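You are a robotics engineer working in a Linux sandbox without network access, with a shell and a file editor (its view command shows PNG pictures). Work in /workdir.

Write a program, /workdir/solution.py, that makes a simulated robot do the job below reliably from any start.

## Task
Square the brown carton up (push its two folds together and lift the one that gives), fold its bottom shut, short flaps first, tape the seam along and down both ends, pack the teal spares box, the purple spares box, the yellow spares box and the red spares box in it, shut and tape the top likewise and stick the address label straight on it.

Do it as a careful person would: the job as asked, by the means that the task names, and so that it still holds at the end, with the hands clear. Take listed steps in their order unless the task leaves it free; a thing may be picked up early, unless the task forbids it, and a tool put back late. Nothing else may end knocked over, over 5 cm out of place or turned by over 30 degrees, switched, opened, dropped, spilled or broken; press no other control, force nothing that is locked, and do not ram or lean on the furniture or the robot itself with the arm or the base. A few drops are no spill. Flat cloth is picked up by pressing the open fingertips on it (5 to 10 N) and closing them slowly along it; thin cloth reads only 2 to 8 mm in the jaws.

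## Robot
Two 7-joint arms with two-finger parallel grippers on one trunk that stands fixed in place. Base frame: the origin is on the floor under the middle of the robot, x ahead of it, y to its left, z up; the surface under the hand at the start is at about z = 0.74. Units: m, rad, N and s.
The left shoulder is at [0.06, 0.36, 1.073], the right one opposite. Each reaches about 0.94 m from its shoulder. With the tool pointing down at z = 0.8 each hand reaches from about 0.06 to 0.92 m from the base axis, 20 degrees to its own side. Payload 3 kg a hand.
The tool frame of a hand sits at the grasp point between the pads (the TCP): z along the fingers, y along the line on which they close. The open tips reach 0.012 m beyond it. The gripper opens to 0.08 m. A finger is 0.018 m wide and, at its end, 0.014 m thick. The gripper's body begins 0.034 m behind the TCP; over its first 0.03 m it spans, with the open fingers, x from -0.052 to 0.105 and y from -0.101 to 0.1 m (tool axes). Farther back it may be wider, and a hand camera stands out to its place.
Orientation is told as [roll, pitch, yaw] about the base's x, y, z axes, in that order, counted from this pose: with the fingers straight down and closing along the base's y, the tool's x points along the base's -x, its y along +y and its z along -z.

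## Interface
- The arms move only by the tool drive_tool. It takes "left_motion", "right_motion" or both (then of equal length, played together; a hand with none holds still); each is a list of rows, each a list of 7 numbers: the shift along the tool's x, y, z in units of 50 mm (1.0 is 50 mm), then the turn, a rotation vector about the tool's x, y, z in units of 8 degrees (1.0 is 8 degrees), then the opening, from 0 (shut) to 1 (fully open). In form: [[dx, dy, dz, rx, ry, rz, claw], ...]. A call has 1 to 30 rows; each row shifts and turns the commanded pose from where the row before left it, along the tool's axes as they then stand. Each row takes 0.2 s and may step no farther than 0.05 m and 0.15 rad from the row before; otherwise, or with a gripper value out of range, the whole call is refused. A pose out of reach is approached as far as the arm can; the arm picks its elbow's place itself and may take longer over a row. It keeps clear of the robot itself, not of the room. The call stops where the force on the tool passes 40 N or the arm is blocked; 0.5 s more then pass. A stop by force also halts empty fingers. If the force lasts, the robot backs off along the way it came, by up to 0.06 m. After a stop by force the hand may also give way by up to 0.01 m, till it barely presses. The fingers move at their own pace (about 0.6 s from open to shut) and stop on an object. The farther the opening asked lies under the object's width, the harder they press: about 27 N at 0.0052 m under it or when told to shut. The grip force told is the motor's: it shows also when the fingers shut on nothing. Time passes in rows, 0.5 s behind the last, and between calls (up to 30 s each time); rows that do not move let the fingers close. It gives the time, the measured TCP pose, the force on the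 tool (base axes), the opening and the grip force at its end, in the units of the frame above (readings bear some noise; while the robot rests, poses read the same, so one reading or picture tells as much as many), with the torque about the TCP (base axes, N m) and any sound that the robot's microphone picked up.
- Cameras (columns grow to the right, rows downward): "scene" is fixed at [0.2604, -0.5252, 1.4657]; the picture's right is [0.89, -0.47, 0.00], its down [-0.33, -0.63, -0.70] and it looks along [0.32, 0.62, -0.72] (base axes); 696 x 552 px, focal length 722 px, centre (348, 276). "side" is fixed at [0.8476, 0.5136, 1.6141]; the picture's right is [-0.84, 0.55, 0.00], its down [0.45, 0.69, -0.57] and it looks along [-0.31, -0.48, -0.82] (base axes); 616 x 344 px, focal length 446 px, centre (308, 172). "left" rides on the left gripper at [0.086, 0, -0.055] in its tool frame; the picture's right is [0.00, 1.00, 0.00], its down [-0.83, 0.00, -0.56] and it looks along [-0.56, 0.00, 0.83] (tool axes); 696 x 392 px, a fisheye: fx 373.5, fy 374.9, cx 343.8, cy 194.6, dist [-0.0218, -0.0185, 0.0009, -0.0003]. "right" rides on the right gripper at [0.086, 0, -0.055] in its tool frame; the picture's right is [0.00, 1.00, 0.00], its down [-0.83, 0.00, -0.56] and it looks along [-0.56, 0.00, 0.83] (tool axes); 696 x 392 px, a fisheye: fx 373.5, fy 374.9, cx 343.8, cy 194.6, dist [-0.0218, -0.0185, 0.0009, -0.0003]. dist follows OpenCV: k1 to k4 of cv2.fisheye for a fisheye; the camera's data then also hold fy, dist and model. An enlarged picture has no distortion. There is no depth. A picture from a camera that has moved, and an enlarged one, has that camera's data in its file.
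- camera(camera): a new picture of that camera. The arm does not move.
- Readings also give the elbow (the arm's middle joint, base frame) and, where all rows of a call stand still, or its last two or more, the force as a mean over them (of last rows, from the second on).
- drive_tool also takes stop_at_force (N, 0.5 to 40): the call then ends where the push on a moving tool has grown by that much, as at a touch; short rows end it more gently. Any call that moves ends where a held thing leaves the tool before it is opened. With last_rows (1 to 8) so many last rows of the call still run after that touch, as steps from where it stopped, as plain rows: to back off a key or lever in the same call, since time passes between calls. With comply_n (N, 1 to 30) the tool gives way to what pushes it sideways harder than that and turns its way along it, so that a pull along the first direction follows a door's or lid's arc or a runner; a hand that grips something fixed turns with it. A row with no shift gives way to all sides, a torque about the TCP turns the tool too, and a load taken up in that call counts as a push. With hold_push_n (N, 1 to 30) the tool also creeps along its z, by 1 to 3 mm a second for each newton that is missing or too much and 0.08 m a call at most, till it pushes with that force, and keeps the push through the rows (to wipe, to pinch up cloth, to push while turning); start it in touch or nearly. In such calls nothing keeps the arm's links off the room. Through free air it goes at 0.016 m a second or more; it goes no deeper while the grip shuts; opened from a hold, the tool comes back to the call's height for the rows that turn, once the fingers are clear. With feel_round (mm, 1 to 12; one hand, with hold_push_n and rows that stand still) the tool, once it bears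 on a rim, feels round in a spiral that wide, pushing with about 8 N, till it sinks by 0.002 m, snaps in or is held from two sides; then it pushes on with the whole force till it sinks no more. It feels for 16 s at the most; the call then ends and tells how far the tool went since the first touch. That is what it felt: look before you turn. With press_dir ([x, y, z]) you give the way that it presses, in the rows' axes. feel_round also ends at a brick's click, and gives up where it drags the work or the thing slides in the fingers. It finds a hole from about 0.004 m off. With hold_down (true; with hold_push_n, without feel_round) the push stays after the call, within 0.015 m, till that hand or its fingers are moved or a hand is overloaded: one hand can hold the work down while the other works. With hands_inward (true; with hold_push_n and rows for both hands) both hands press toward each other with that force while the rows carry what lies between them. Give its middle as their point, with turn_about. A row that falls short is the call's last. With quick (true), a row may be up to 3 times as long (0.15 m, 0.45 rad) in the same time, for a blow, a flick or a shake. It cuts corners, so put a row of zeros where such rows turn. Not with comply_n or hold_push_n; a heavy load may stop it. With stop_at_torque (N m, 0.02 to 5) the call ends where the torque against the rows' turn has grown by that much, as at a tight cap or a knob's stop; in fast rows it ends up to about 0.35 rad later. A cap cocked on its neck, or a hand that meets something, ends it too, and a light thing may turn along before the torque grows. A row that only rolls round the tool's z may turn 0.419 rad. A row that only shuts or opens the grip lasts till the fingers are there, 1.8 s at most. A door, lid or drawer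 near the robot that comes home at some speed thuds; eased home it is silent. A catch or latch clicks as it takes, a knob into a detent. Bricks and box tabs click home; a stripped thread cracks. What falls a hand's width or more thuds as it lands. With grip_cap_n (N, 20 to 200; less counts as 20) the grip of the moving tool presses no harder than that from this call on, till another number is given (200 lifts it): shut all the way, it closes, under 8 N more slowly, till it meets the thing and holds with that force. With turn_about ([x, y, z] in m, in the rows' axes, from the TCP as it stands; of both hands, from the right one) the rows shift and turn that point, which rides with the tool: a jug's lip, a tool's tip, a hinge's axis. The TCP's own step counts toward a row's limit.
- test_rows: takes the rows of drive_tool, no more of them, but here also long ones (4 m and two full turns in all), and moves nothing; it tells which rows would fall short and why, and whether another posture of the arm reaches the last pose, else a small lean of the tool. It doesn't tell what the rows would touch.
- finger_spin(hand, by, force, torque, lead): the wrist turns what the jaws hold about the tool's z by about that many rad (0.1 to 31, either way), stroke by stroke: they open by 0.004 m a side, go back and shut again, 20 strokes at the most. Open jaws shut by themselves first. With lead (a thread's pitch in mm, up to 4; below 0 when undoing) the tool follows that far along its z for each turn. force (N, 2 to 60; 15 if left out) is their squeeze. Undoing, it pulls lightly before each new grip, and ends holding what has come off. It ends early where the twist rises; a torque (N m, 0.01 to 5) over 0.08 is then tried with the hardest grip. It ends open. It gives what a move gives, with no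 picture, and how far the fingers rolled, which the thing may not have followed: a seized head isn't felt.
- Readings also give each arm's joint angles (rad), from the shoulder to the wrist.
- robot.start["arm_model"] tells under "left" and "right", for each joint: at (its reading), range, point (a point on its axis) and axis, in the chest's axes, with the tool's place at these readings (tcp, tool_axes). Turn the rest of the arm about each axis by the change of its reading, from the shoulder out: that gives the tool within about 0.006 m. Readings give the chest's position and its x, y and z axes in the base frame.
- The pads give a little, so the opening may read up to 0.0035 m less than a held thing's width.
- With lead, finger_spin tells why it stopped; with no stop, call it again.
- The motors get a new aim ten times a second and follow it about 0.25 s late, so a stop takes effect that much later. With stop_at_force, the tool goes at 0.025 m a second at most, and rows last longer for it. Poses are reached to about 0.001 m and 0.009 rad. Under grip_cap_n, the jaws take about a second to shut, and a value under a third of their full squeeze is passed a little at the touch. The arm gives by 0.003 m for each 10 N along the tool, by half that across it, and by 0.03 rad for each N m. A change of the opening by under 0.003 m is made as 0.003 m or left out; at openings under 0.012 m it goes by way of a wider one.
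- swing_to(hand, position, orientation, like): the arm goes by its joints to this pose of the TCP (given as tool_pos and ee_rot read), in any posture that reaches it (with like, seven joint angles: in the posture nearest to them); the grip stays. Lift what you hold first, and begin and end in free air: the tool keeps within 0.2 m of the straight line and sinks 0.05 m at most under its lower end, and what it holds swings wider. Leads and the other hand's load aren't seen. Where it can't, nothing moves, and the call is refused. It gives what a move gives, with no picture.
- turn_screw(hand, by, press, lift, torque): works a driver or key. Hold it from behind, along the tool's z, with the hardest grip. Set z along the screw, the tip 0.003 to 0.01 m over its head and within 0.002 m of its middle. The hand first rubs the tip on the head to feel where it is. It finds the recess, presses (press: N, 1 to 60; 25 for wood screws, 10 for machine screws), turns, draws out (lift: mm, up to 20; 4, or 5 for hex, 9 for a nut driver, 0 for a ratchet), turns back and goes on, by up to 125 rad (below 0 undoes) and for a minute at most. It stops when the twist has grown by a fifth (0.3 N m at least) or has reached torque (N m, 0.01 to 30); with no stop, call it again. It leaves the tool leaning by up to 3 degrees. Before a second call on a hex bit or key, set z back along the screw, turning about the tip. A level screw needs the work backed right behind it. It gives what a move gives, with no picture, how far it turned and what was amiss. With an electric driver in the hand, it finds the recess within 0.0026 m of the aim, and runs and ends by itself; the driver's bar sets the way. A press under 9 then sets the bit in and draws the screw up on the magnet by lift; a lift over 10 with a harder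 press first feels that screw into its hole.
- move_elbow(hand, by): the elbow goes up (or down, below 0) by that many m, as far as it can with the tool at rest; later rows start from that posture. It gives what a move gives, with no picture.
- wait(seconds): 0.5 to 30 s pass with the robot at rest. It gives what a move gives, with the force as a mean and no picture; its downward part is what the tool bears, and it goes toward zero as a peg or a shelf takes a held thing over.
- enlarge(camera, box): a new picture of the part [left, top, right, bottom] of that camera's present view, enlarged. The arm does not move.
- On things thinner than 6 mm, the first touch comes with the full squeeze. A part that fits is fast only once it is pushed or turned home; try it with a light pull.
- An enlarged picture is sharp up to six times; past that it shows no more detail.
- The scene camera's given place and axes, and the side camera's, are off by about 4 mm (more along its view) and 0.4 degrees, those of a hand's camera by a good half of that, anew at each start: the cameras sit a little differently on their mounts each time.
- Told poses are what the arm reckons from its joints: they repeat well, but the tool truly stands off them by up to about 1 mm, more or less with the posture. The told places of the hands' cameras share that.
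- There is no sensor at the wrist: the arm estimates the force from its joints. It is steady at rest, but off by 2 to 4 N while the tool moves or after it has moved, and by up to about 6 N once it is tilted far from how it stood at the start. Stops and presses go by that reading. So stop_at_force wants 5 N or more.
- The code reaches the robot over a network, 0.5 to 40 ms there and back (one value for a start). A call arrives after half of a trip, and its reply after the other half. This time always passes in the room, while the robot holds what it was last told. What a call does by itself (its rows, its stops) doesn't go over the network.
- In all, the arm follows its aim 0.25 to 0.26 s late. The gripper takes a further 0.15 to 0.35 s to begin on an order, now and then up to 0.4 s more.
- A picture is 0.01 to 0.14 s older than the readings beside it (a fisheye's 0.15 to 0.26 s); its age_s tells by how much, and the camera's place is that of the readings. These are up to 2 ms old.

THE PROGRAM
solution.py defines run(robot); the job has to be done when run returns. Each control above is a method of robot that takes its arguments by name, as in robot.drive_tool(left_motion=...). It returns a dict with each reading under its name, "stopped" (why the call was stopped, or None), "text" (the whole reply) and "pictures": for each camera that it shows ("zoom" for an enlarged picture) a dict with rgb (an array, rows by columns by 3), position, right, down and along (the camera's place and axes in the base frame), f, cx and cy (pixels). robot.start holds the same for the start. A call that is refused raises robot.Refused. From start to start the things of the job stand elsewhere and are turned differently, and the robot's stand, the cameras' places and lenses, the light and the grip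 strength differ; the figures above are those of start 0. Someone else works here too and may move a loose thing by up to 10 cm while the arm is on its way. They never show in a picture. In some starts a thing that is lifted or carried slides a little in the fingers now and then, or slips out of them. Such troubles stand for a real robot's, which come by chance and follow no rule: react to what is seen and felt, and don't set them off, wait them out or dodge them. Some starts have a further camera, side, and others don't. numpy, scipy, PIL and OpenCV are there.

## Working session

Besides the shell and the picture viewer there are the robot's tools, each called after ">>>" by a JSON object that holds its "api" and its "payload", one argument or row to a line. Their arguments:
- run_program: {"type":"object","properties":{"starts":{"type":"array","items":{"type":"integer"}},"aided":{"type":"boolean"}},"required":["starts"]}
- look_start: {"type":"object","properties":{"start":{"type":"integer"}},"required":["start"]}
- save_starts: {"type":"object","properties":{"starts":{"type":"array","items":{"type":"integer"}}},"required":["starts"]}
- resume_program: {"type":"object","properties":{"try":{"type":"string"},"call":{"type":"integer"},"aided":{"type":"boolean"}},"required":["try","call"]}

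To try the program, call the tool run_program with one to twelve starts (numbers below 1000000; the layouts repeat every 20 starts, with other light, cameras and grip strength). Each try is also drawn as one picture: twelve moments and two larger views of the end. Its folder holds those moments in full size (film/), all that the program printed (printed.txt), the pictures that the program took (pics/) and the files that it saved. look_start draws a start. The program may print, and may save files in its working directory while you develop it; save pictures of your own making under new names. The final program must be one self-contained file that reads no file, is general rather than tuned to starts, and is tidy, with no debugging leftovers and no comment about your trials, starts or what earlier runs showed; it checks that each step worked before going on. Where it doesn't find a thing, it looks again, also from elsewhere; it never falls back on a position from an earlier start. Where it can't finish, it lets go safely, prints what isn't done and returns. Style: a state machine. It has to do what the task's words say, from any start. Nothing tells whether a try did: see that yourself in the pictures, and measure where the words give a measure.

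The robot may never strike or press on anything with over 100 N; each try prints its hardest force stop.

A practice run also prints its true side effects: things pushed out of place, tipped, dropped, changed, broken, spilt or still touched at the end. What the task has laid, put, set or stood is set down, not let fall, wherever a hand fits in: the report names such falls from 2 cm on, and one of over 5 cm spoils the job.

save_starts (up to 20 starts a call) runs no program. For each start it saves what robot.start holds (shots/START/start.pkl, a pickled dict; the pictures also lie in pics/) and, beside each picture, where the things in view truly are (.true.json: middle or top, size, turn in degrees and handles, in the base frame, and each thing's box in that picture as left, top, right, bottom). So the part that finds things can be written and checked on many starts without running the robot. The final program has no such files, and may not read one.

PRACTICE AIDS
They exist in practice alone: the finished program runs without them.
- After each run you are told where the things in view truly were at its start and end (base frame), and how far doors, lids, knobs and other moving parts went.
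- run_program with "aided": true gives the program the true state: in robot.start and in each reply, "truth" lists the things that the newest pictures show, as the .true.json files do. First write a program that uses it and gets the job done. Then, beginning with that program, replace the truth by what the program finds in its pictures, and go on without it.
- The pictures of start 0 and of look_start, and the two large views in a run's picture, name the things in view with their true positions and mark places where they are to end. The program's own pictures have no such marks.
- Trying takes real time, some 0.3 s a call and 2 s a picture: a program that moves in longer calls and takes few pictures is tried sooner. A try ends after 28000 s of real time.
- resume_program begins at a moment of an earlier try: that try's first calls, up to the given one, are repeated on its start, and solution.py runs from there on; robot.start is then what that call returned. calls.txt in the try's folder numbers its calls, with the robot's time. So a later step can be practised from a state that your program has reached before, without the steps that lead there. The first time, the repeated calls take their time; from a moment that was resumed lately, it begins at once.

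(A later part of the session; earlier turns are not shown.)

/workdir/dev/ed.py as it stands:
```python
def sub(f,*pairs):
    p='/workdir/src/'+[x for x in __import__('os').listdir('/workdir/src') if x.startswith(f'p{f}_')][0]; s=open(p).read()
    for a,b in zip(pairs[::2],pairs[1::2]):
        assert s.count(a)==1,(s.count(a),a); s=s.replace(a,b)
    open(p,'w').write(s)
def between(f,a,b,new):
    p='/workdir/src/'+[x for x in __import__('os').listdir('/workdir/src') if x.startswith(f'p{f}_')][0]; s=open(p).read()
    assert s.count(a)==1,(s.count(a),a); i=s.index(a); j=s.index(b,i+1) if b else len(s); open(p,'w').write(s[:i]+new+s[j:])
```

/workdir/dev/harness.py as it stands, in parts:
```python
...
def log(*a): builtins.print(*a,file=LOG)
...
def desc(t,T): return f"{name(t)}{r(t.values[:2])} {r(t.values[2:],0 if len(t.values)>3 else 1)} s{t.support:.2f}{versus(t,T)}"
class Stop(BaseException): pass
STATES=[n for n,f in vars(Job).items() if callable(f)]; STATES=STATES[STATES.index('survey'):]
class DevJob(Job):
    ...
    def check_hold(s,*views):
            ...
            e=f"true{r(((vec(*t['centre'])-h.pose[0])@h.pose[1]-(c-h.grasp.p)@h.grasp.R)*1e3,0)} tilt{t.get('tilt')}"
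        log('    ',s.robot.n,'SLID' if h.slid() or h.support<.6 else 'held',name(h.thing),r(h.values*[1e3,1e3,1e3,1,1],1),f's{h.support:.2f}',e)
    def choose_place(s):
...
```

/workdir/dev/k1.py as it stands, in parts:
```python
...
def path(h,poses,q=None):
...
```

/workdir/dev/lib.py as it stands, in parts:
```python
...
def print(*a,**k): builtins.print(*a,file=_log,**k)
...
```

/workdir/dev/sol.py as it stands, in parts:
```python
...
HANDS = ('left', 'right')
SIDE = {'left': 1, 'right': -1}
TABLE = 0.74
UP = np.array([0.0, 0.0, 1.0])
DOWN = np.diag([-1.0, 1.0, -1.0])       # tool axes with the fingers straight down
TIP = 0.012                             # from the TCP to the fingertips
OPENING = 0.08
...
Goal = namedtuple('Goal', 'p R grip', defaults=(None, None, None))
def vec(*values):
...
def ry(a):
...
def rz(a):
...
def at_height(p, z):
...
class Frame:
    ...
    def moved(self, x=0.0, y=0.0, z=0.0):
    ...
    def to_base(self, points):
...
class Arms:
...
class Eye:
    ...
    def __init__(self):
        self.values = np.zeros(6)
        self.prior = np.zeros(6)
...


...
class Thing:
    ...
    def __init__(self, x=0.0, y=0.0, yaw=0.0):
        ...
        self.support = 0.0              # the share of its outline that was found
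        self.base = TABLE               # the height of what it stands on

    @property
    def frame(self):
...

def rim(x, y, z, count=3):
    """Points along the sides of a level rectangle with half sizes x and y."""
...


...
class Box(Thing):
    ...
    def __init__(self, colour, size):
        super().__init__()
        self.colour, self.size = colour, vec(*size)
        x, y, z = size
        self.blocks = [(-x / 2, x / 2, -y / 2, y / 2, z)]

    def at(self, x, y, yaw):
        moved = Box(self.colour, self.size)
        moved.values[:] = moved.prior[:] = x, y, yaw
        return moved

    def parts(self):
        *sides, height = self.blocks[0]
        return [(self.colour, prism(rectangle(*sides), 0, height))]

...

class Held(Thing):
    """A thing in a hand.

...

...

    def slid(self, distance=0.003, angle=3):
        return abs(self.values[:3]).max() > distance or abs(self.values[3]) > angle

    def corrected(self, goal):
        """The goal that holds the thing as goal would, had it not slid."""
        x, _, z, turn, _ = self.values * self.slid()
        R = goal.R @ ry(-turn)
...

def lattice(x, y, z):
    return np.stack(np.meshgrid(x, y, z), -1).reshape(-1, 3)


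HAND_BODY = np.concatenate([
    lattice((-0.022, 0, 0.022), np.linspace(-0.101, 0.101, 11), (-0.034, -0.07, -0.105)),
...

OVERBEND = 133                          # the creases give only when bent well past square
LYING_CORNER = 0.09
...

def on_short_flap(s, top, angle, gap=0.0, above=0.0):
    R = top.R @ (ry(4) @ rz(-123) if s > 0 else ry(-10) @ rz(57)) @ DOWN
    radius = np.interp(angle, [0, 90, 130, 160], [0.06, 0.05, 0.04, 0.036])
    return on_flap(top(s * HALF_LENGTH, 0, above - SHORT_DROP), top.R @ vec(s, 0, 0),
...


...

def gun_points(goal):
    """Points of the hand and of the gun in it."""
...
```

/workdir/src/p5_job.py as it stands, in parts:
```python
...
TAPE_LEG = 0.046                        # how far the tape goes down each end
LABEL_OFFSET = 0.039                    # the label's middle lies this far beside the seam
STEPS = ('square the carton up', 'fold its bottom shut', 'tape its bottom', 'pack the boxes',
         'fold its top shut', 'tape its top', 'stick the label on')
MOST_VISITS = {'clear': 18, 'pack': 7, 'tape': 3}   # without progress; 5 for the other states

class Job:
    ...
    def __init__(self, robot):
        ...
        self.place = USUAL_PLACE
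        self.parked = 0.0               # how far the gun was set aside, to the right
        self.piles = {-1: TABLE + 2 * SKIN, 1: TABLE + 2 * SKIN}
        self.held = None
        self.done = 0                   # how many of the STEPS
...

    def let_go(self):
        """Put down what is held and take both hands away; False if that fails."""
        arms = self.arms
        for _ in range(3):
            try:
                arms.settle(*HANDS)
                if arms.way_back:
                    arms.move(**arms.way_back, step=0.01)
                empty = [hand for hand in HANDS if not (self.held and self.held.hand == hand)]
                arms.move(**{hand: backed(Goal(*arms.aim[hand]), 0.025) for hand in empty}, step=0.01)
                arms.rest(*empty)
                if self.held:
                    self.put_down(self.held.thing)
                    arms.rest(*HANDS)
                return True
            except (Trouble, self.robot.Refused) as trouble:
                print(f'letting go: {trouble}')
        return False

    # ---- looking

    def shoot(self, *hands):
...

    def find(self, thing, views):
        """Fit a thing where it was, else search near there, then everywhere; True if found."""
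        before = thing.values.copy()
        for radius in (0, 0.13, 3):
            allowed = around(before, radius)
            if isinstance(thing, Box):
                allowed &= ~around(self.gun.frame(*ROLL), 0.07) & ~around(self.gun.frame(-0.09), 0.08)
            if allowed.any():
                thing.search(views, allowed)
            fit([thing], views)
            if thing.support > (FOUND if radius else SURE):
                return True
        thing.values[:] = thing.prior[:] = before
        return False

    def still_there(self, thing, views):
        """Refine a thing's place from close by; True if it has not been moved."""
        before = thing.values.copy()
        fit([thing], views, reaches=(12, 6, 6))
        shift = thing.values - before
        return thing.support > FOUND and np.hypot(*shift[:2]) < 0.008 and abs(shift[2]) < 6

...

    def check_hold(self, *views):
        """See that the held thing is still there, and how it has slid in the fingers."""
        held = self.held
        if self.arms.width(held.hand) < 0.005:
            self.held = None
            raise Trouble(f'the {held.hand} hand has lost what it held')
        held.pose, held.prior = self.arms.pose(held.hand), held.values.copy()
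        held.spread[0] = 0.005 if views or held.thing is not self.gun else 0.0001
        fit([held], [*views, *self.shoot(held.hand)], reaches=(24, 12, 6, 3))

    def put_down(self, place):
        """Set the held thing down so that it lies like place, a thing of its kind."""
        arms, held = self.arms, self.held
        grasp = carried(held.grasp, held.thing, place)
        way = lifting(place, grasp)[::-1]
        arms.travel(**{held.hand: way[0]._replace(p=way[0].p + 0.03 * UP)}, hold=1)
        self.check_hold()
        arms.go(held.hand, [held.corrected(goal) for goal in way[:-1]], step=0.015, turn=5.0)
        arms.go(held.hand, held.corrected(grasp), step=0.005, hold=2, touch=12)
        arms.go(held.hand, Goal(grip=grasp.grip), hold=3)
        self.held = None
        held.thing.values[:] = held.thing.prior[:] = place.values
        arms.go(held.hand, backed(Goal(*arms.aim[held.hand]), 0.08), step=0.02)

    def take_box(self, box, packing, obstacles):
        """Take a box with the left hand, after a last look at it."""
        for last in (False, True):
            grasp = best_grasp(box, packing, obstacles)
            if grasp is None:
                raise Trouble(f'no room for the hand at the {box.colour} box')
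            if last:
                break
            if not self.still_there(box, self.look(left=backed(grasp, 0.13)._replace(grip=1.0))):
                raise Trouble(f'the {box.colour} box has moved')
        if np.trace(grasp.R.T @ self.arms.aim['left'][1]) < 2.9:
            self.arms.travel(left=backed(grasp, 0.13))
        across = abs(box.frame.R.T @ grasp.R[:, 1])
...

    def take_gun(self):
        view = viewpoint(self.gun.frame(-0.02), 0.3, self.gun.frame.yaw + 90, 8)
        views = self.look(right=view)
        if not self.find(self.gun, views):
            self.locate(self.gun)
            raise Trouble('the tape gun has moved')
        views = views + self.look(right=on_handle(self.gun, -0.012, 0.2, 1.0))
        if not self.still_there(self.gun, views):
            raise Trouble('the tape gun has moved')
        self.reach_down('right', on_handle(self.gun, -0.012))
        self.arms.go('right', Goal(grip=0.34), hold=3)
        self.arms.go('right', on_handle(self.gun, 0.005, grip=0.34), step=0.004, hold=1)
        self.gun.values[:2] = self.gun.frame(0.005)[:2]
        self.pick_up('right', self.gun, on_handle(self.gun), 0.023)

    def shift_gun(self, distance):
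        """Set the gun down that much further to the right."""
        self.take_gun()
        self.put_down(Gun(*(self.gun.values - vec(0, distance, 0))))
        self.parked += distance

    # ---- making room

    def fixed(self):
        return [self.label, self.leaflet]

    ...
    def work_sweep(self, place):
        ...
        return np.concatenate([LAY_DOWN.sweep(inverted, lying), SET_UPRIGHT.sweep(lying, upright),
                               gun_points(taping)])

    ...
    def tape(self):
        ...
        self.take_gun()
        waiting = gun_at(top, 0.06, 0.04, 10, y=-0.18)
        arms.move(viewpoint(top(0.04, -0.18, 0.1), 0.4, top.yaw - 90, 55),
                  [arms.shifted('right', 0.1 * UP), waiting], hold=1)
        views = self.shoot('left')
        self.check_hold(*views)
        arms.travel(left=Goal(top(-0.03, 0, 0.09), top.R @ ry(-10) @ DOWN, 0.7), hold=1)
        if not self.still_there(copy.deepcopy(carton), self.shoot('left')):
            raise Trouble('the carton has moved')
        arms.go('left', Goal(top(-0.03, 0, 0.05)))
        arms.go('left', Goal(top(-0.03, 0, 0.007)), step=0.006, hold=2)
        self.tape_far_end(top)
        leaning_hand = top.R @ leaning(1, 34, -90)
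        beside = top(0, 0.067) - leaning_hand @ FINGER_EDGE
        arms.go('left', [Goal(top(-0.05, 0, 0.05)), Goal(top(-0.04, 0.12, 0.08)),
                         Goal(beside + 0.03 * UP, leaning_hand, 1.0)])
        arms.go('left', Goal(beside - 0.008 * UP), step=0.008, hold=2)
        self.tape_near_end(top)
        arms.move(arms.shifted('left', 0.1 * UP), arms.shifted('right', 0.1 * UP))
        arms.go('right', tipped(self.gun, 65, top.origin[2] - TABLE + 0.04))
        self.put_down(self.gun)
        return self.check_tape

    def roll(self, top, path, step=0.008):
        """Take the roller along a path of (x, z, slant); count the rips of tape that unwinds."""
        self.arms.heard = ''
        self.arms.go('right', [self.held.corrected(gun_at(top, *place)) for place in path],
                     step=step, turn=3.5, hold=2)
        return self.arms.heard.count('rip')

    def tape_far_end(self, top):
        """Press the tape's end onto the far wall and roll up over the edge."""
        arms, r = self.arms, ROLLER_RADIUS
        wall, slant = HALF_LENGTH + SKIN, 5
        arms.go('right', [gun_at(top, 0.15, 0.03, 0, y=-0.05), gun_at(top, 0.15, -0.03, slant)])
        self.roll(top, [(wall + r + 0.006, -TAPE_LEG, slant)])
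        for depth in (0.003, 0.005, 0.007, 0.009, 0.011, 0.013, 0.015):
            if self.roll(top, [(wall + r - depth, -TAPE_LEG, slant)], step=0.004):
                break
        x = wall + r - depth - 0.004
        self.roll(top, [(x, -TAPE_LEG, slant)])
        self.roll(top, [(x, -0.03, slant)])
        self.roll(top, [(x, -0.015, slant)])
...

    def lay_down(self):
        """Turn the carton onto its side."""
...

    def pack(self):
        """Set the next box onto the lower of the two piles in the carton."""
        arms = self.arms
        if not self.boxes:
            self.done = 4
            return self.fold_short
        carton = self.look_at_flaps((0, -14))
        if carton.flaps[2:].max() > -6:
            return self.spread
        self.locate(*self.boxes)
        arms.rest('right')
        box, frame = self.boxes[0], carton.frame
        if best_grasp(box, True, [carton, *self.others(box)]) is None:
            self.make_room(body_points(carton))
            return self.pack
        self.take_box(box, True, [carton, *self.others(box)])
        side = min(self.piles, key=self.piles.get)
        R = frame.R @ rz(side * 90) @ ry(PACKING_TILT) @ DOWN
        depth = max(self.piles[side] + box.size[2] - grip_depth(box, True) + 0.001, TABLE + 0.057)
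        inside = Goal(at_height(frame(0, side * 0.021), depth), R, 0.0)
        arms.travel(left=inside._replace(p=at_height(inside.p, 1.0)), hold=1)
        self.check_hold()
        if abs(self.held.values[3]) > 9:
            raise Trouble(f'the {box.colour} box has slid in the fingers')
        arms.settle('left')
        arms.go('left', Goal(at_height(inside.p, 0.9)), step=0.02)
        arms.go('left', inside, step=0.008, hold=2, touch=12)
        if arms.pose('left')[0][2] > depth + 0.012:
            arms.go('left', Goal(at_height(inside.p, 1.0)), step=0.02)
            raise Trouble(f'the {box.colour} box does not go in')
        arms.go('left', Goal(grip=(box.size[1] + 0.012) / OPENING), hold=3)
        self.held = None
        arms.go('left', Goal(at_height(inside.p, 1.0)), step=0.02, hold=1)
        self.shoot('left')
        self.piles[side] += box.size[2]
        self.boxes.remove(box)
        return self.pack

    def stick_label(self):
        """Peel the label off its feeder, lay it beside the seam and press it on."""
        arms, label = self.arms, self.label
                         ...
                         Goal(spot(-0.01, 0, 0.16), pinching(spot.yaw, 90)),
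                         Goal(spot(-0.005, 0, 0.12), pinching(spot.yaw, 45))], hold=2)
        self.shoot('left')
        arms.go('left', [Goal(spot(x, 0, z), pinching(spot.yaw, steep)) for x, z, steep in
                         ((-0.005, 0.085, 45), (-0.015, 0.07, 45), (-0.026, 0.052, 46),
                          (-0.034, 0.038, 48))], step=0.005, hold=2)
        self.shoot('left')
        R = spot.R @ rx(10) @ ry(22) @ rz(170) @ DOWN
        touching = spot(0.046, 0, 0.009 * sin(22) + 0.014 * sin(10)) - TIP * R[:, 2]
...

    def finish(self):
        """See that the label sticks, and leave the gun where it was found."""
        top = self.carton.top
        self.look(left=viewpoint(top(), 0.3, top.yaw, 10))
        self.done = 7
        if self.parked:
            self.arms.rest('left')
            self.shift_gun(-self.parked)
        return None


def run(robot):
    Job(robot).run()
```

View /workdir/v/m.png

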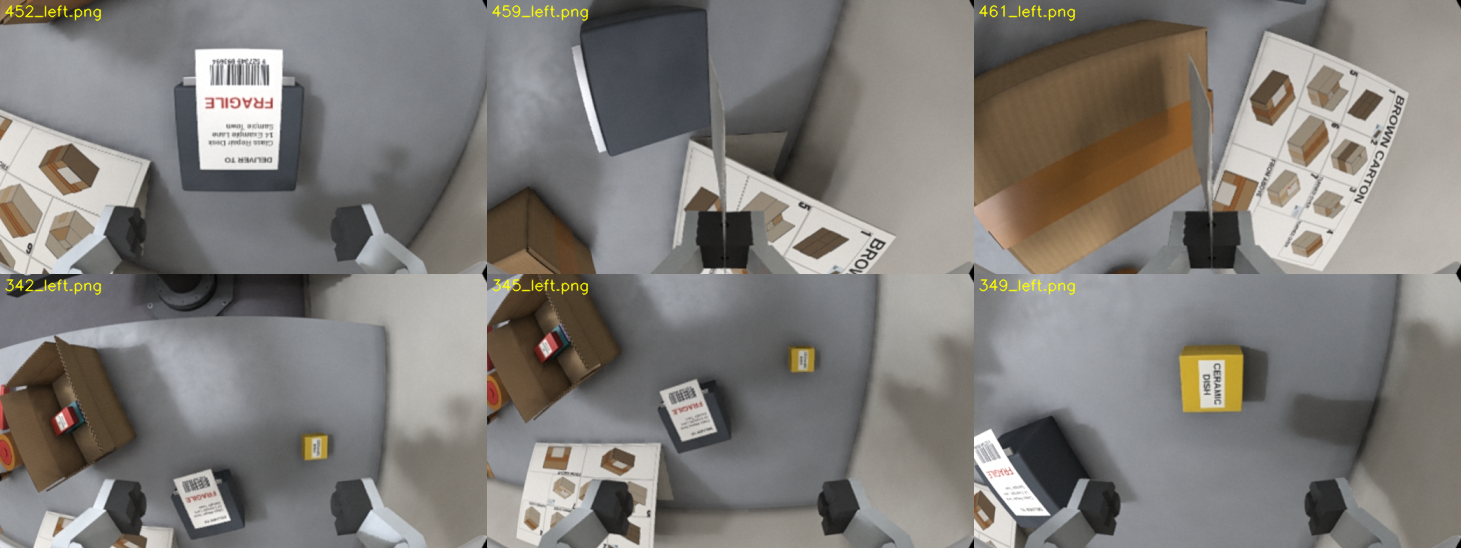

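```bash
cd /workdir; python3 - <<'E'
import sys; sys.path.insert(0,'dev')
from ed import *
sub(2,"        self.base = TABLE               # the height of what it stands on\n",
"        self.base = TABLE               # the height of what it stands on\n        self.dropped = False\n")
sub(3,'''    def slid(self, distance=0.003, angle=3):
        return abs(self.values[:3]).max() > distance or abs(self.values[3]) > angle

''','',"self.values * self.slid()","self.values",
'''        self.colour, self.size = colour, vec(*size)
        x, y, z = size
        self.blocks = [(-x / 2, x / 2, -y / 2, y / 2, z)]
''','''        self.colour, self.size = colour, vec(*size)

    @property
    def blocks(self):
        x, y, z = self.size
        return [(-x / 2, x / 2, -y / 2, y / 2, z)]

    def stances(self):
        """The box lying on each of its faces."""
        x, y, z = BOX_SIZES[self.colour]
        return [Box(self.colour, size) for size in ((x, y, z), (x, z, y), (y, z, x))]
''',
"class Held(Thing):",'''def tape_shows(views, top):
    """True if tape covers the seam from both sides, all along and down both ends."""
    wall, across = HALF_LENGTH + SKIN, top.R[:, 1]
    stations = [(top(x), UP) for x in np.linspace(-0.1, 0.1, 9)]
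    stations += [(top(s * wall, 0, -down), s * top.R[:, 0])
                 for s in (1, -1) for down in (0.015, 0.024, 0.033)]

    def contrast(view, point, s):
        bands = point + s * np.linspace((0.004, 0.036), (0.013, 0.055), 5)[..., None] * across
        tape, board = np.median(sample(view.saturation, view.project(bands)), axis=0)
        return abs(tape - board)

    def faces(view, point, normal):
        sight = view.picture['position'] - point
        return sight @ normal > 0.25 * np.linalg.norm(sight)

    return all(any(contrast(view, point, s) > 0.07 for view in views if faces(view, point, normal))
               for point, normal in stations for s in (1, -1))


def area_inside(view, carton, box):
    """How much of a box's colour a view from above shows in the open carton."""
    points = lattice(np.arange(-0.1, 0.101, 0.004), np.arange(-0.072, 0.073, 0.004), [0.06])
    return np.nansum(share([view], box.colour, carton.frame.to_base(points))) * 0.004 ** 2


class Held(Thing):''',
"def rim(x, y, z, count=3):",'''def lattice(x, y, z):
    return np.stack(np.meshgrid(x, y, z), -1).reshape(-1, 3)


def rim(x, y, z, count=3):''')
sub(4,'''def lattice(x, y, z):
    return np.stack(np.meshgrid(x, y, z), -1).reshape(-1, 3)


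''','',"OVERBEND = 133 ","OVERBEND = 135 ",
"def gun_points(goal):",'''def on_seam(top, above):
    """The left hand's fingertips on both long flaps."""
    return Goal(top(-0.03, 0, TIP + above), top.R @ ry(-10) @ DOWN, 0.7)


def beside_seam(top, above):
    """The left hand's fingertips on the left flap, with the hand leaning clear of the gun."""
    R = top.R @ leaning(1, 34, -90)
    return Goal(top(0, 0.067, above) - R @ FINGER_EDGE, R, 1.0)


def gun_points(goal):''',
'''def on_short_flap(s, top, angle, gap=0.0, above=0.0):
''','''def on_short_flap(s, top, angle, gap=0.0, above=0.0):
    angle = np.interp(angle, [0, 90, 156], [0, 90, 153 if s > 0 else 160])
''')
sub(5,"        self.parked = 0.0               # how far the gun was set aside, to the right\n        self.piles = {-1: TABLE + 2 * SKIN, 1: TABLE + 2 * SKIN}\n",
"        self.gun_place = None           # where the gun is put down\n        self.parked = 0.0               # how far that is to the right of where it belongs\n        self.piles = {-1: 0.0, 1: 0.0}  # the heights of the boxes in each half of the carton\n",
"                               gun_points(taping)])","                               gun_points(taping), hand_points([beside_seam(upright.top, 0)])])",
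"LABEL_OFFSET =","GUN_HEIGHT = 1.15                       # of the TCP: the hanging gun clears the carton\nPILE_LIMIT = 0.09                       # higher boxes would keep the flaps from shutting\nLABEL_OFFSET =",
"'pack': 7, 'tape': 3}","'pack': 7, 'tape': 6}")
between(5,"    def let_go(self):","    # ---- looking",'''    def let_go(self):
        """Put down what is held and take both hands away; False if that fails."""
        arms = self.arms
        for _ in range(3):
            try:
                arms.settle(*HANDS)
                if arms.way_back:
                    arms.move(**arms.way_back, step=0.01, hold=3)
                if self.held and arms.width(self.held.hand) < 0.005:
                    self.held.thing.dropped, self.held = True, None
                arms.move(**{hand: backed(Goal(*arms.aim[hand]), 0.025) for hand in HANDS
                             if not (self.held and self.held.hand == hand)}, step=0.01)
                if self.held:
                    self.put_down(self.gun_place if self.held.thing is self.gun else self.held.thing)
                arms.rest(*HANDS)
                return True
            except (Trouble, self.robot.Refused) as trouble:
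                print(f'letting go: {trouble}')
        return False

''')
between(5,"    def find(self, thing, views):","    def still_there(self",'''    def find(self, thing, views):
        """Fit a thing where it was, else search near there, then everywhere; True if found."""
        if isinstance(thing, Box) and thing.dropped:
            found = [box for box in thing.stances() if self.find(box, views)]
            if found:
                vars(thing).update(vars(max(found, key=lambda box: box.support)))
            return bool(found)
        before = thing.values.copy()
        for radius in (0, 0.13, 3):
            allowed = around(before, radius)
            if isinstance(thing, Box):
                allowed &= ~around(self.gun.frame(*ROLL), 0.07) & ~around(self.gun.frame(-0.09), 0.08)
            if allowed.any():
                thing.search(views, allowed)
            fit([thing], views)
            if thing.support > (FOUND if radius and not thing.dropped else SURE):
                return True
        thing.values[:] = thing.prior[:] = before
        return False

''')
between(5,"    def check_hold(self","    def take_box(self",'''    def check_hold(self, *views):
        """See that the held thing is still there, and how it has slid in the fingers."""
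        held = self.held
        if self.arms.width(held.hand) < 0.005:
            raise Trouble(f'the {held.hand} hand has lost what it held')
        views = [*views, *self.shoot(held.hand)]
        before, held.pose = held.values.copy(), self.arms.pose(held.hand)
        held.spread[0] = 0.0001 if held.thing is self.gun and len(views) == 1 else 0.005
        for turn in (0, 20, -20, 40, -40):
            held.values[:] = held.prior[:] = before + (0, 0, 0, turn, 0)
            fit([held], views, reaches=(24, 12, 6, 3))
            if held.support > FOUND:
                return
        held.values[:] = before

    def put_down(self, place):
        """Set the held thing down so that it lies like place, a thing of its kind."""
        arms, held = self.arms, self.held
        grasp = carried(held.grasp, held.thing, place)
        way = lifting(place, grasp)[::-1]
        above = way[0]._replace(p=way[0].p + 0.03 * UP)
        if held.thing is self.gun:
            arms.go('right', [Goal(at_height(arms.aim['right'][0], GUN_HEIGHT)),
                              above._replace(p=at_height(above.p, GUN_HEIGHT)), above], hold=1)
        else:
            arms.travel(left=above, hold=1)
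        self.check_hold()
        arms.go(held.hand, [held.corrected(goal) for goal in way[:-1]], step=0.015, turn=5.0)
        arms.go(held.hand, held.corrected(grasp), step=0.005, hold=2, touch=12)
        arms.go(held.hand, Goal(grip=grasp.grip), hold=3)
        self.held = None
        held.thing.values[:] = held.thing.prior[:] = place.values
        held.thing.dropped = False
        arms.go(held.hand, backed(Goal(*arms.aim[held.hand]), 0.08), step=0.02)

''')
between(5,"    def take_gun(self):","    # ---- making room",'''    def take_gun(self):
        """Take the gun with a finger against its roll, which keeps it from prying the jaws open."""
        arms, gun = self.arms, self.gun
        views = self.look(right=viewpoint(gun.frame(-0.02), 0.3, gun.frame.yaw + 90, 8))
        if not self.still_there(gun, views):
            self.locate(gun)
            raise Trouble('the tape gun has moved')
        if not self.still_there(gun, views + self.look(right=on_handle(gun, -0.012, 0.2, 1.0))):
            raise Trouble('the tape gun has moved')
        if not gun.dropped:
            self.gun_place = Gun(*gun.values)
        self.reach_down('right', on_handle(gun, -0.012))
        arms.go('right', Goal(grip=0.34), hold=3)
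        arms.go('right', on_handle(gun, 0.005, grip=0.34), step=0.004, hold=1)
        gun.values[:2] = gun.frame(0.005)[:2]
        self.pick_up('right', gun, on_handle(gun), 0.023)

    def shift_gun(self, distance):
        """Set the gun down that much further to the right."""
        self.take_gun()
        self.gun_place.values[1] -= distance
        self.parked += distance
        self.put_down(self.gun_place)

''')
between(5,"        waiting = gun_at(top, 0.06","    def lay_down(self):",'''        arms.move(viewpoint(top(0.04, -0.18, 0.1), 0.4, top.yaw - 90, 55),
                  [arms.shifted('right', 0.1 * UP), gun_at(top, 0.06, 0.04, 10, y=-0.18)], hold=1)
        self.check_hold(*self.shoot('left'))
        if abs(self.held.values[0]) > 0.006 or abs(self.held.values[3]) > 8:
            raise Trouble('the tape gun has slid in the fingers')
        arms.travel(left=on_seam(top, 0.08), hold=1)
        if not self.still_there(copy.deepcopy(carton), self.shoot('left')):
            raise Trouble('the carton has moved')
        arms.go('left', on_seam(top, 0.04))
        arms.go('left', on_seam(top, -0.005), step=0.006, hold=2)
        self.tape_far_end(top)
        arms.go('left', [Goal(top(-0.05, 0, 0.05)), Goal(top(-0.04, 0.12, 0.08)), beside_seam(top, 0.03)])
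        arms.go('left', beside_seam(top, -0.008), step=0.008, hold=2)
        self.tape_near_end(top)
        arms.go('left', beside_seam(top, 0.1))
        self.put_down(self.gun_place)
        return self.check_tape

    def roll(self, top, slant, *path, step=0.008):
        """Take the roller along a path of (x, z) over the seam; True if tape is heard to unwind."""
        self.arms.heard = ''
        self.arms.go('right', [self.held.corrected(gun_at(top, x, z, slant)) for x, z in path],
                     step=step, turn=3.5, hold=2)
        return 'rip' in self.arms.heard

    def tape_far_end(self, top):
        """Press the tape's end onto the far wall and roll up over the edge."""
        arms, r, wall = self.arms, ROLLER_RADIUS, HALF_LENGTH + SKIN
        arms.go('right', [gun_at(top, 0.15, 0.03, 0, y=-0.05), gun_at(top, 0.15, -0.03, 5)])
        self.check_hold()
        self.roll(top, 5, (wall + r + 0.006, -TAPE_LEG))
        for x in wall + r - np.arange(0.005, 0.016, 0.002):
            if self.roll(top, 5, (x, -TAPE_LEG), step=0.004):
                break
        x -= 0.004
        self.roll(top, 5, (x, -TAPE_LEG))
        if not self.roll(top, 5, (x, 0.004)):
            raise Trouble('the tape does not stick to the far wall')
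        self.roll(top, 5, (x, r + 0.003), (wall - 0.012, r + 0.003), step=0.004)
        free = arms.force('right')[2]
        self.roll(top, 5, (wall - 0.014, r - 0.005), step=0.004)
        push = arms.force('right')[2] - free
        self.held.values[0] -= np.clip(push - 12, -10, 10) * 0.0004
        self.roll(top, 5, (wall - 0.018, r - 0.005), (0.07, r - 0.005))

    def tape_near_end(self, top):
        """Roll along the seam and down the near wall, and cut the tape there."""
        arms, r, wall = self.arms, ROLLER_RADIUS, -HALF_LENGTH - SKIN
        self.check_hold()
        if not self.roll(top, 5, (wall + 0.006, r - 0.005)):
            raise Trouble('the tape does not stick to the seam')
        self.roll(top, 15, (wall + 0.006, r - 0.001))
        self.roll(top, 72, (wall + 0.006, r - 0.001))
        self.check_hold()
        self.roll(top, 72, (wall - 0.004, r - 0.001), (wall - 0.011, 0.007), (wall - r - 0.001, -0.004))
        for x in wall - r + np.arange(0.005, 0.012, 0.003):
            self.roll(top, 72, (x, -0.008), step=0.004)
            if self.roll(top, 72, (x, -TAPE_LEG)):
                break
        self.roll(top, 72, (wall - r + 0.001, -TAPE_LEG))
        for depth in (-0.006, -0.002, 0.001, 0.004, 0.006, 0.008, 0.01, 0.012):
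            blade = gun_at(top, wall + depth, 0.026 - TAPE_LEG, 36, point=BLADE)
            arms.go('right', self.held.corrected(blade), step=0.004, turn=3.5, hold=2)
            if 'snap' in arms.heard:
                break
        else:
            raise Trouble('the tape was not cut')
        arms.go('right', arms.shifted('right', -0.03 * top.R[:, 0]), step=0.01)

    def check_tape(self):
        """See that the flaps stay shut and the tape runs along the seam and down both ends."""
        carton = self.look_at_flaps((88, 85), (88, 50))
        top, views = carton.top.moved(z=SKIN), self.shoot(*HANDS)
        views += self.look(**{hand: viewpoint(top(s * 0.1, 0, -0.02), 0.3, top.yaw - s * 90 - 60, 35)
                              for hand, s in SIDE.items()})
        if carton.flaps[2:].min() < 70 or not tape_shows(views, top):
            print('check_tape: the tape is not as it should be')
            return self.tape
        self.done = 6 if carton.shut else 3
        return self.stick_label if carton.shut else self.lay_down

''')
between(5,"    def pack(self):","    def stick_label(self):",'''    def pack(self):
        """See which boxes are in the carton, and fetch the next one."""
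        carton = self.look_at_flaps((0, -14))
        view, = self.look(left=viewpoint(carton.frame(z=0.05), 0.34, carton.frame.yaw - 90, 0))
        self.boxes = [box for box in self.boxes if area_inside(view, carton, box) < 0.0005]
        if not self.boxes:
            self.done = 4
            return self.fold_short
        if carton.flaps[2:].max() > -6:
            return self.spread
        self.locate(*self.boxes)
        self.arms.rest('right')
        box = self.boxes[0]
        if best_grasp(box, True, [carton, *self.others(box)]) is None:
            self.make_room(body_points(carton))
        else:
            self.take_box(box, True, [carton, *self.others(box)])
            self.set_in(box)
        return self.pack

    def set_in(self, box):
        """Lower the held box onto the lower of the two piles in the carton, if it has room there."""
        arms, frame = self.arms, self.carton.frame
        for side in sorted(self.piles, key=self.piles.get):
            R = frame.R @ rz(side * 90) @ ry(PACKING_TILT) @ DOWN
            above, near, lowest = (Goal(frame(0, side * 0.021, z), R, 0.0) for z in (0.26, 0.16, 0.057))
            arms.travel(left=above, hold=1)
            self.check_hold()
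            if abs(self.held.values[3]) > 9:
                raise Trouble(f'the {box.colour} box has slid in the fingers')
            if not self.still_there(copy.deepcopy(self.carton), self.shoot('right')):
                raise Trouble('the carton has moved')
            arms.settle('left')
            arms.go('left', near, step=0.02)
            touched = arms.go('left', lowest, step=0.005, hold=2, touch=9)
            reached = arms.pose('left')[0][2] - TABLE + grip_depth(box, True)
            self.piles[side] = reached if touched else self.piles[side] + box.size[2]
            if reached < PILE_LIMIT:
                arms.go('left', Goal(grip=(box.size[1] + 0.012) / OPENING), hold=3)
                self.held = None
                arms.go('left', Goal(above.p), step=0.02)
                return
            arms.go('left', above, step=0.02)
        raise Trouble(f'the {box.colour} box does not go in')

''')
sub(5,'''        self.shoot('left')
        spot = self.carton.top''','''        face = label.frame.to_base(lattice((-0.01, 0.02, 0.05), (-0.033, 0, 0.033), [FEEDER_HEIGHT]))
        if np.nanmean(share(self.shoot('left'), 'white', face)) > 0.4:
            raise Trouble('the label is still on its feeder')
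        spot = self.carton.top''',
"pinching(spot.yaw, 45))], hold=2)\n        self.shoot('left')\n","pinching(spot.yaw, 45))], hold=2)\n        self.still_there(self.carton, self.shoot('right'))\n        spot = self.carton.top.moved(y=LABEL_OFFSET, z=SKIN)\n",
"step=0.005, hold=2)\n        self.shoot('left')\n","step=0.005, hold=2)\n")
between(5,"    def finish(self):","\n\ndef run(robot)",'''    def finish(self):
        """See that the label sticks straight, and leave the gun where it was found."""
        top = self.carton.top
        stuck = Label(*top(y=LABEL_OFFSET)[:2], top.yaw)
        stuck.base = top.origin[2] + SKIN - FEEDER_HEIGHT
        fit([stuck], self.look(left=viewpoint(top(), 0.3, top.yaw, 10)), reaches=(24, 12, 6, 3))
        if stuck.support > SURE and abs(stuck.frame.yaw - top.yaw) < 5:
            self.done = 7
        if self.parked or self.gun.dropped:
            self.arms.rest('left')
            self.shift_gun(-self.parked)
        return None
''')
s=open('dev/harness.py').read().replace("'SLID' if h.slid() or h.support<.6","'SLID' if abs(h.values[3])>5 or abs(h.values[:3]).max()>.006 or h.support<.6")
s=s.replace("class Stop(BaseException)","""_ai=sol.area_inside
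def _area(v,c,b):
    a=_ai(v,c,b); log('      area',b.colour,round(a*1e6)); return a
sol.area_inside=_area
_fit=sol.fit
def _f(things,*a,**k):
    _fit(things,*a,**k)
    if sys._getframe(1).f_code.co_name=='finish': log('      LABEL',desc(things[0],{}))
sol.fit=_f
class Stop(BaseException)""")
s=s.replace("STATES=STATES[STATES.index('survey'):]","STATES=STATES[STATES.index('survey'):]")
open('dev/harness.py','w').write(s)
E
dev/S ""; grep -n "shoot('right')" src/p5_job.py
```

```text
632:            if not self.still_there(copy.deepcopy(self.carton), self.shoot('right')):
671:        self.still_there(self.carton, self.shoot('right'))
```

```bash
cd /workdir; python3 - <<'E'
import sys; sys.path.insert(0,'dev')
from ed import *
sub(5,"        self.still_there(self.carton, self.shoot('right'))\n        spot = self.carton.top.moved(y=LABEL_OFFSET, z=SKIN)\n","",
"        spot = self.carton.top.moved(y=LABEL_OFFSET, z=SKIN)\n","""        if not self.still_there(copy.deepcopy(self.carton), self.shoot('right')):
            top = self.carton.top
            self.find(self.carton, self.look(right=viewpoint(top(), 0.4, top.yaw + 90, 32)))
        spot = self.carton.top.moved(y=LABEL_OFFSET, z=SKIN)
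""")
E
dev/S ""
```

```text
(no output)
```

>>> {"api": "run_program", "payload": {
  "starts": [3],
  "aided": true
}}

```text
start 3: the program ran to its end; ended at 659 s after 294 calls; force stops 2, the hardest at 41 N; side effects: none; picture: runs/087_start3/film.png
truly, at the start (base frame, m): brown carton middle [0.573, -0.035, 0.742], turned -90.0 degrees; teal spares box middle [0.443, 0.155, 0.76], turned 22.0 degrees; brown carton inside top [0.528, -0.035, 0.823], turned -90.0 degrees; purple spares box middle [0.586, 0.351, 0.761], turned 36.0 degrees; yellow spares box middle [0.432, 0.286, 0.756], turned 140.0 degrees; red spares box middle [0.776, 0.099, 0.752], turned 77.0 degrees; address label middle [0.73, 0.215, 0.815], turned -90.0 degrees; brown carton back bottom flap middle [0.482, -0.195, 0.751], turned to 0.0 degrees (shut 90.0, open 0.0); brown carton back wall middle [0.573, -0.195, 0.751], turned to 178.0 degrees (shut 90.0, open 0.0); brown carton right bottom flap middle [0.486, -0.225, 0.745], turned to -0.0 degrees (shut 90.0, open 0.0); brown carton right wall middle [0.573, -0.225, 0.745], turned to 2.0 degrees (shut 90.0, open 0.0); brown carton front bottom flap middle [0.482, -0.035, 0.742], turned to 0.0 degrees (shut 90.0, open 0.0); brown carton left bottom flap middle [0.486, -0.005, 0.748], turned to 0.0 degrees (shut 90.0, open 0.0); brown carton back top flap middle [0.664, -0.195, 0.751], turned to 0.0 degrees (shut 90.0, open 0.0); brown carton left wall middle [0.573, -0.005, 0.748], turned to 2.0 degrees (shut 90.0, open 0.0); brown carton right top flap middle [0.661, -0.225, 0.745], turned to -0.0 degrees (shut 90.0, open 0.0)
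truly, at the end (base frame, m): brown carton middle [0.496, -0.021, 0.871], turned -151.0 degrees; teal spares box middle [0.443, 0.155, 0.76], turned 22.0 degrees; brown carton inside top [0.536, -0.092, 0.916], turned -151.0 degrees; purple spares box middle [0.586, 0.351, 0.761], turned 36.0 degrees; yellow spares box middle [0.432, 0.286, 0.756], turned 140.0 degrees; red spares box middle [0.539, 0.168, 0.752], turned 0.0 degrees; address label middle [0.73, 0.215, 0.815], turned -90.0 degrees; brown carton back bottom flap middle [0.555, -0.139, 0.948], turned to 51.1 degrees (shut 90.0, open 0.0); brown carton right bottom flap middle [0.472, -0.13, 0.915], turned to 94.0 degrees (shut 90.0, open 0.0); brown carton back wall middle [0.57, -0.167, 0.871], turned to 92.4 degrees (shut 90.0, open 0.0); brown carton right wall middle [0.436, -0.149, 0.871], turned to 87.6 degrees (shut 90.0, open 0.0); brown carton front bottom flap middle [0.512, -0.049, 0.947], turned to 52.8 degrees (shut 90.0, open 0.0); brown carton left bottom flap middle [0.595, -0.058, 0.919], turned to 89.1 degrees (shut 90.0, open 0.0); brown carton back top flap middle [0.57, -0.166, 0.78], turned to 0.7 degrees (shut 90.0, open 0.0); brown carton left wall middle [0.631, -0.039, 0.871], turned to 87.6 degrees (shut 90.0, open 0.0); red tape gun middle [0.584, -0.437, 0.769], turned 14.0 degrees
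truly, parts that move: brown carton back bottom flap turns from 90 (shut) to 0 (open) degrees: 0 at the start, -27.4 to 86.8 on the way, 51.1 at the end; brown carton back wall turns from 90 (shut) to 0 (open) degrees: 178 at the start, 45 to 178 on the way, 92.4 at the end; brown carton right bottom flap turns from 90 (shut) to 0 (open) degrees: -0 at the start, -0 to 154.3 on the way, 94 at the end; brown carton right wall turns from 90 (shut) to 0 (open) degrees: 2 at the start, 2 to 135 on the way, 87.6 at the end; brown carton front bottom flap turns from 90 (shut) to 0 (open) degrees: 0 at the start, -27.2 to 89.5 on the way, 52.8 at the end; brown carton left bottom flap turns from 90 (shut) to 0 (open) degrees: 0 at the start, 0 to 146.5 on the way, 89.1 at the end; brown carton back top flap turns from 90 (shut) to 0 (open) degrees: 0 at the start, 0 to 0.7 on the way, 0.7 at the end; brown carton left wall turns from 90 (shut) to 0 (open) degrees: 2 at the start, 2 to 135 on the way, 87.6 at the end
tape: a pose was out of reach
tape: stopped in row 14 (right hand): the arm was blocked; the commanded pose is now the measured one
tape: stopped in row 14 (right hand): the arm was blocked; the commanded pose is now the measured one
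tape: stopped in row 14 (right hand): the force on the tool passed its limit at 41 N (the readings are from after the stop); the commanded pose is now the measured one
tape: stopped in row 14 (right hand): the force on the tool passed its limit at 40 N (the readings are from after the stop); the commanded pose is now the measured one
tape: a pose was out of reach
Not done: tape its bottom, pack the boxes, fold its top shut, tape its top, stick the label on
```

```bash
cd /workdir; dev/L | cut -c1-135 | sed -E 's/ z0\.[0-9]+ yaw [-0-9.]+//; s/\.0\b//g' | grep -v "find Carton.*s0\.[5-8]"; python3 dev/gt.py 87 3
```

```text
== /workdir/runs/087_start3
[0|0s] survey
     place [0.535 -0.09] [-0.4 -1.1 -0.7 -0.3 0.3 0.3] [2.3 1.2 7.3 0.2 -0 -0] Leaflet[0.882 -0.134] [0.1] s1.00
[16|25s] clear
     24 near red[0.776 0.1] [-12.5] s1.00 err[-0 1 0.5]
     28 held red [-1.8 -0.3 -0.1 -2.1 0.3] s1.00 true[1 0 0] tilt0
     31 held red [-2 0.1 -0.1 -2.2 0.2] s1.00 true[-0 -1 0] tilt0
[38|61s] clear
[46|70s] square
     49 near FlatCarton[0.574 -0.114] [-0.3] s0.99 err[1.4 0.8 -0.3]
     52 near FlatCarton[0.575 -0.115] [0] s0.72 err[1.7 -0.3 0]
[65|158s] stand_up
     68 find Carton/Lo[0.575 -0.107] [0 1 -0 1 1 1] s0.95 err[1.6 -0.7] lw=89 bw=91
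     68 MISS Carton/So[0.575 -0.115] [0 0 0 0 0 0] s0.48
     68 MISS FlatCarton[0.575 -0.115] [0] s0.37
[81|197s] stand_up
     84 MISS Carton/Lo[0.535 -0.09] [27 0 0 0 0 0] s0.13
     84 find Carton/So[0.536 -0.091] [28 2 -0 1 -0 2] s0.96 err[1.6 0.3] bw=91 rw=89 lw=89 ft=2
     84 MISS FlatCarton[0.535 -0.09] [27] s0.14
[86|207s] spread
     89 find Carton/So[0.536 -0.091] [29 3 -1 -0 -2 1] s0.90 err[1.9 0.2] bw=91 lw=89 rw=89 ft=2
     92 near Carton/So[0.535 -0.088] [28 3 -0 -1 0 1] s0.98 err[1.1 2.6] bw=91 rw=89 lw=89 ft=2
[98|226s] fold_short
     101 find Carton/So[0.534 -0.092] [29 2 -0 1 -9 -8] s0.97 err[1.4 0.7] bb=-10 fb=-10 bw=91 rw=89 lw=8
     104 near Carton/So[0.534 -0.093] [29 2 -6 -1 -10 -8] s0.87 err[1 0.1] lw=89 rw=89 fb=-10 bb=-10 bw
[113|276s] fold_long
     116 find Carton/So[0.535 -0.093] [29 3 79 85 -11 -8] s0.94 err[1.5 0.3] fb=-10 bb=-10 lb=89 rb=94 bw
     119 near Carton/So[0.535 -0.093] [29 2 88 88 -8 -5] s0.98 err[1.1 0.1] fb=-10 bb=-10 bw=91 lb=89 rb=
[126|319s] tape
     129 find Carton/So[0.535 -0.094] [30 4 88 88 55 52] s0.97 err[1.6 0.4] bb=51 fb=53 lb=89 rb=94 bw=92
     133 near Gun[0.604 -0.438] [10.9] s0.98 err[-0.2 2.6 0.9]
     135 near Gun[0.604 -0.439] [10.9] s0.92 err[-0.1 2.4 0.9]
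     141 held Gun [0 1.3 1.3 0.3 1.5] s0.86 true[-0 -1 1] tilt0
    143 tape:1642 drive_tool   ['right hand out of reach, approached as far as the arm can: row 12 (row 12: the arm is stretched; short
!! tape: a pose was out of reach
     147 held Gun [0 2 1.5 0.8 -0.4] s0.94 true[1 -0 0] tilt66
[154|374s] tape
     157 find Carton/So[0.535 -0.093] [30 4 88 88 55 53] s0.98 err[1.7 1.3] fb=53 bb=51 lb=89 rb=94 bw=92
     161 near Gun[0.597 -0.44] [11.2] s0.98 err[-0.5 2.4 1.2]
     163 near Gun[0.598 -0.44] [11.1] s0.91 err[-0.2 2.2 1.1]
     169 held Gun [-0 1 1.9 0.9 1.7] s0.90 true[1 -0 1] tilt0
    171 tape:1642 drive_tool  stopped in row 14 (right hand): the arm was blocked; the commanded pose is now the measured one ['right h
!! tape: stopped in row 14 (right hand): the arm was blocked; the commanded pose is now the measured one
     175 held Gun [0 2.1 1.5 1.4 -0.3] s0.94 true[-0 -0 1] tilt67
[182|431s] tape
     185 find Carton/So[0.534 -0.092] [30 4 88 88 54 52] s0.98 err[1.2 1.6] bb=51 fb=53 lb=89 rb=94 bw=92
     189 near Gun[0.596 -0.437] [11.8] s0.98 err[-0.5 2.4 0.8]
     191 near Gun[0.597 -0.437] [11.8] s0.91 err[-0.3 2.2 0.8]
     197 held Gun [0 1.1 1.7 0.1 0.8] s0.83 true[1 -0 1] tilt0
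    199 tape:1642 drive_tool  stopped in row 14 (right hand): the arm was blocked; the commanded pose is now the measured one ['right h
!! tape: stopped in row 14 (right hand): the arm was blocked; the commanded pose is now the measured one
     203 held Gun [0 1.4 1.8 0.3 -0.2] s0.94 true[-0 -0 2] tilt66
[210|488s] tape
     213 find Carton/So[0.534 -0.093] [30 4 88 88 54 52] s0.97 err[1.4 1.3] bb=51 fb=53 lb=89 rb=94 bw=92
     217 near Gun[0.595 -0.439] [13] s0.98 err[-0.3 2.2 1]
     219 near Gun[0.595 -0.439] [13] s0.92 err[-0.2 2.1 1]
     225 held Gun [-0 1.2 1.2 0.6 1] s0.88 true[1 -1 0] tilt0
    227 tape:1642 drive_tool  stopped in row 14 (right hand): the force on the tool passed its limit at 41 N (the readings are fro ['ri
!! tape: stopped in row 14 (right hand): the force on the tool passed its limit at 41 N (the readings are from after the stop); the com
     231 held Gun [0 1.7 1.1 1.1 -0.4] s0.94 true[0 -0 1] tilt66
[238|544s] tape
     241 find Carton/So[0.535 -0.092] [30 4 88 88 54 53] s0.98 err[1.8 1.5] bb=51 fb=53 lb=89 rb=94 bw=92
     245 near Gun[0.594 -0.436] [13.8] s0.98 err[-0.3 2.3 0.8]
     247 near Gun[0.594 -0.436] [13.8] s0.91 err[-0.1 2.1 0.8]
     253 held Gun [-0 1 0.6 0.3 0.8] s0.90 true[1 0 -0] tilt0
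    255 tape:1642 drive_tool  stopped in row 14 (right hand): the force on the tool passed its limit at 40 N (the readings are fro ['ri
!! tape: stopped in row 14 (right hand): the force on the tool passed its limit at 40 N (the readings are from after the stop); the com
     259 held Gun [0 1.5 0.7 0.3 -0.1] s0.94 true[-2 0 1] tilt66
[266|601s] tape
     269 find Carton/So[0.535 -0.093] [30 4 88 88 54 52] s0.98 err[1.5 1.1] bb=51 fb=53 lb=89 rb=94 bw=92
     273 near Gun[0.592 -0.434] [14.3] s0.98 err[-0.9 3 1.3]
     275 near Gun[0.592 -0.434] [14.3] s0.91 err[-0.6 2.8 1.3]
     281 held Gun [-0 1.1 1.1 0.2 1.3] s0.87 true[1 -1 0] tilt0
    283 tape:1642 drive_tool   ['right hand out of reach, approached as far as the arm can: row 13 (row 13: the arm is stretched; short
!! tape: a pose was out of reach
     287 held Gun [0 1.6 1.5 0.8 -0.3] s0.94 true[0 -0 1] tilt66
!! Not done: tape its bottom, pack the boxes, fold its top shut, tape its top, stick the label on
END done 2 {('tape', 0, 4): 7} 659s
s/087_start3 
```

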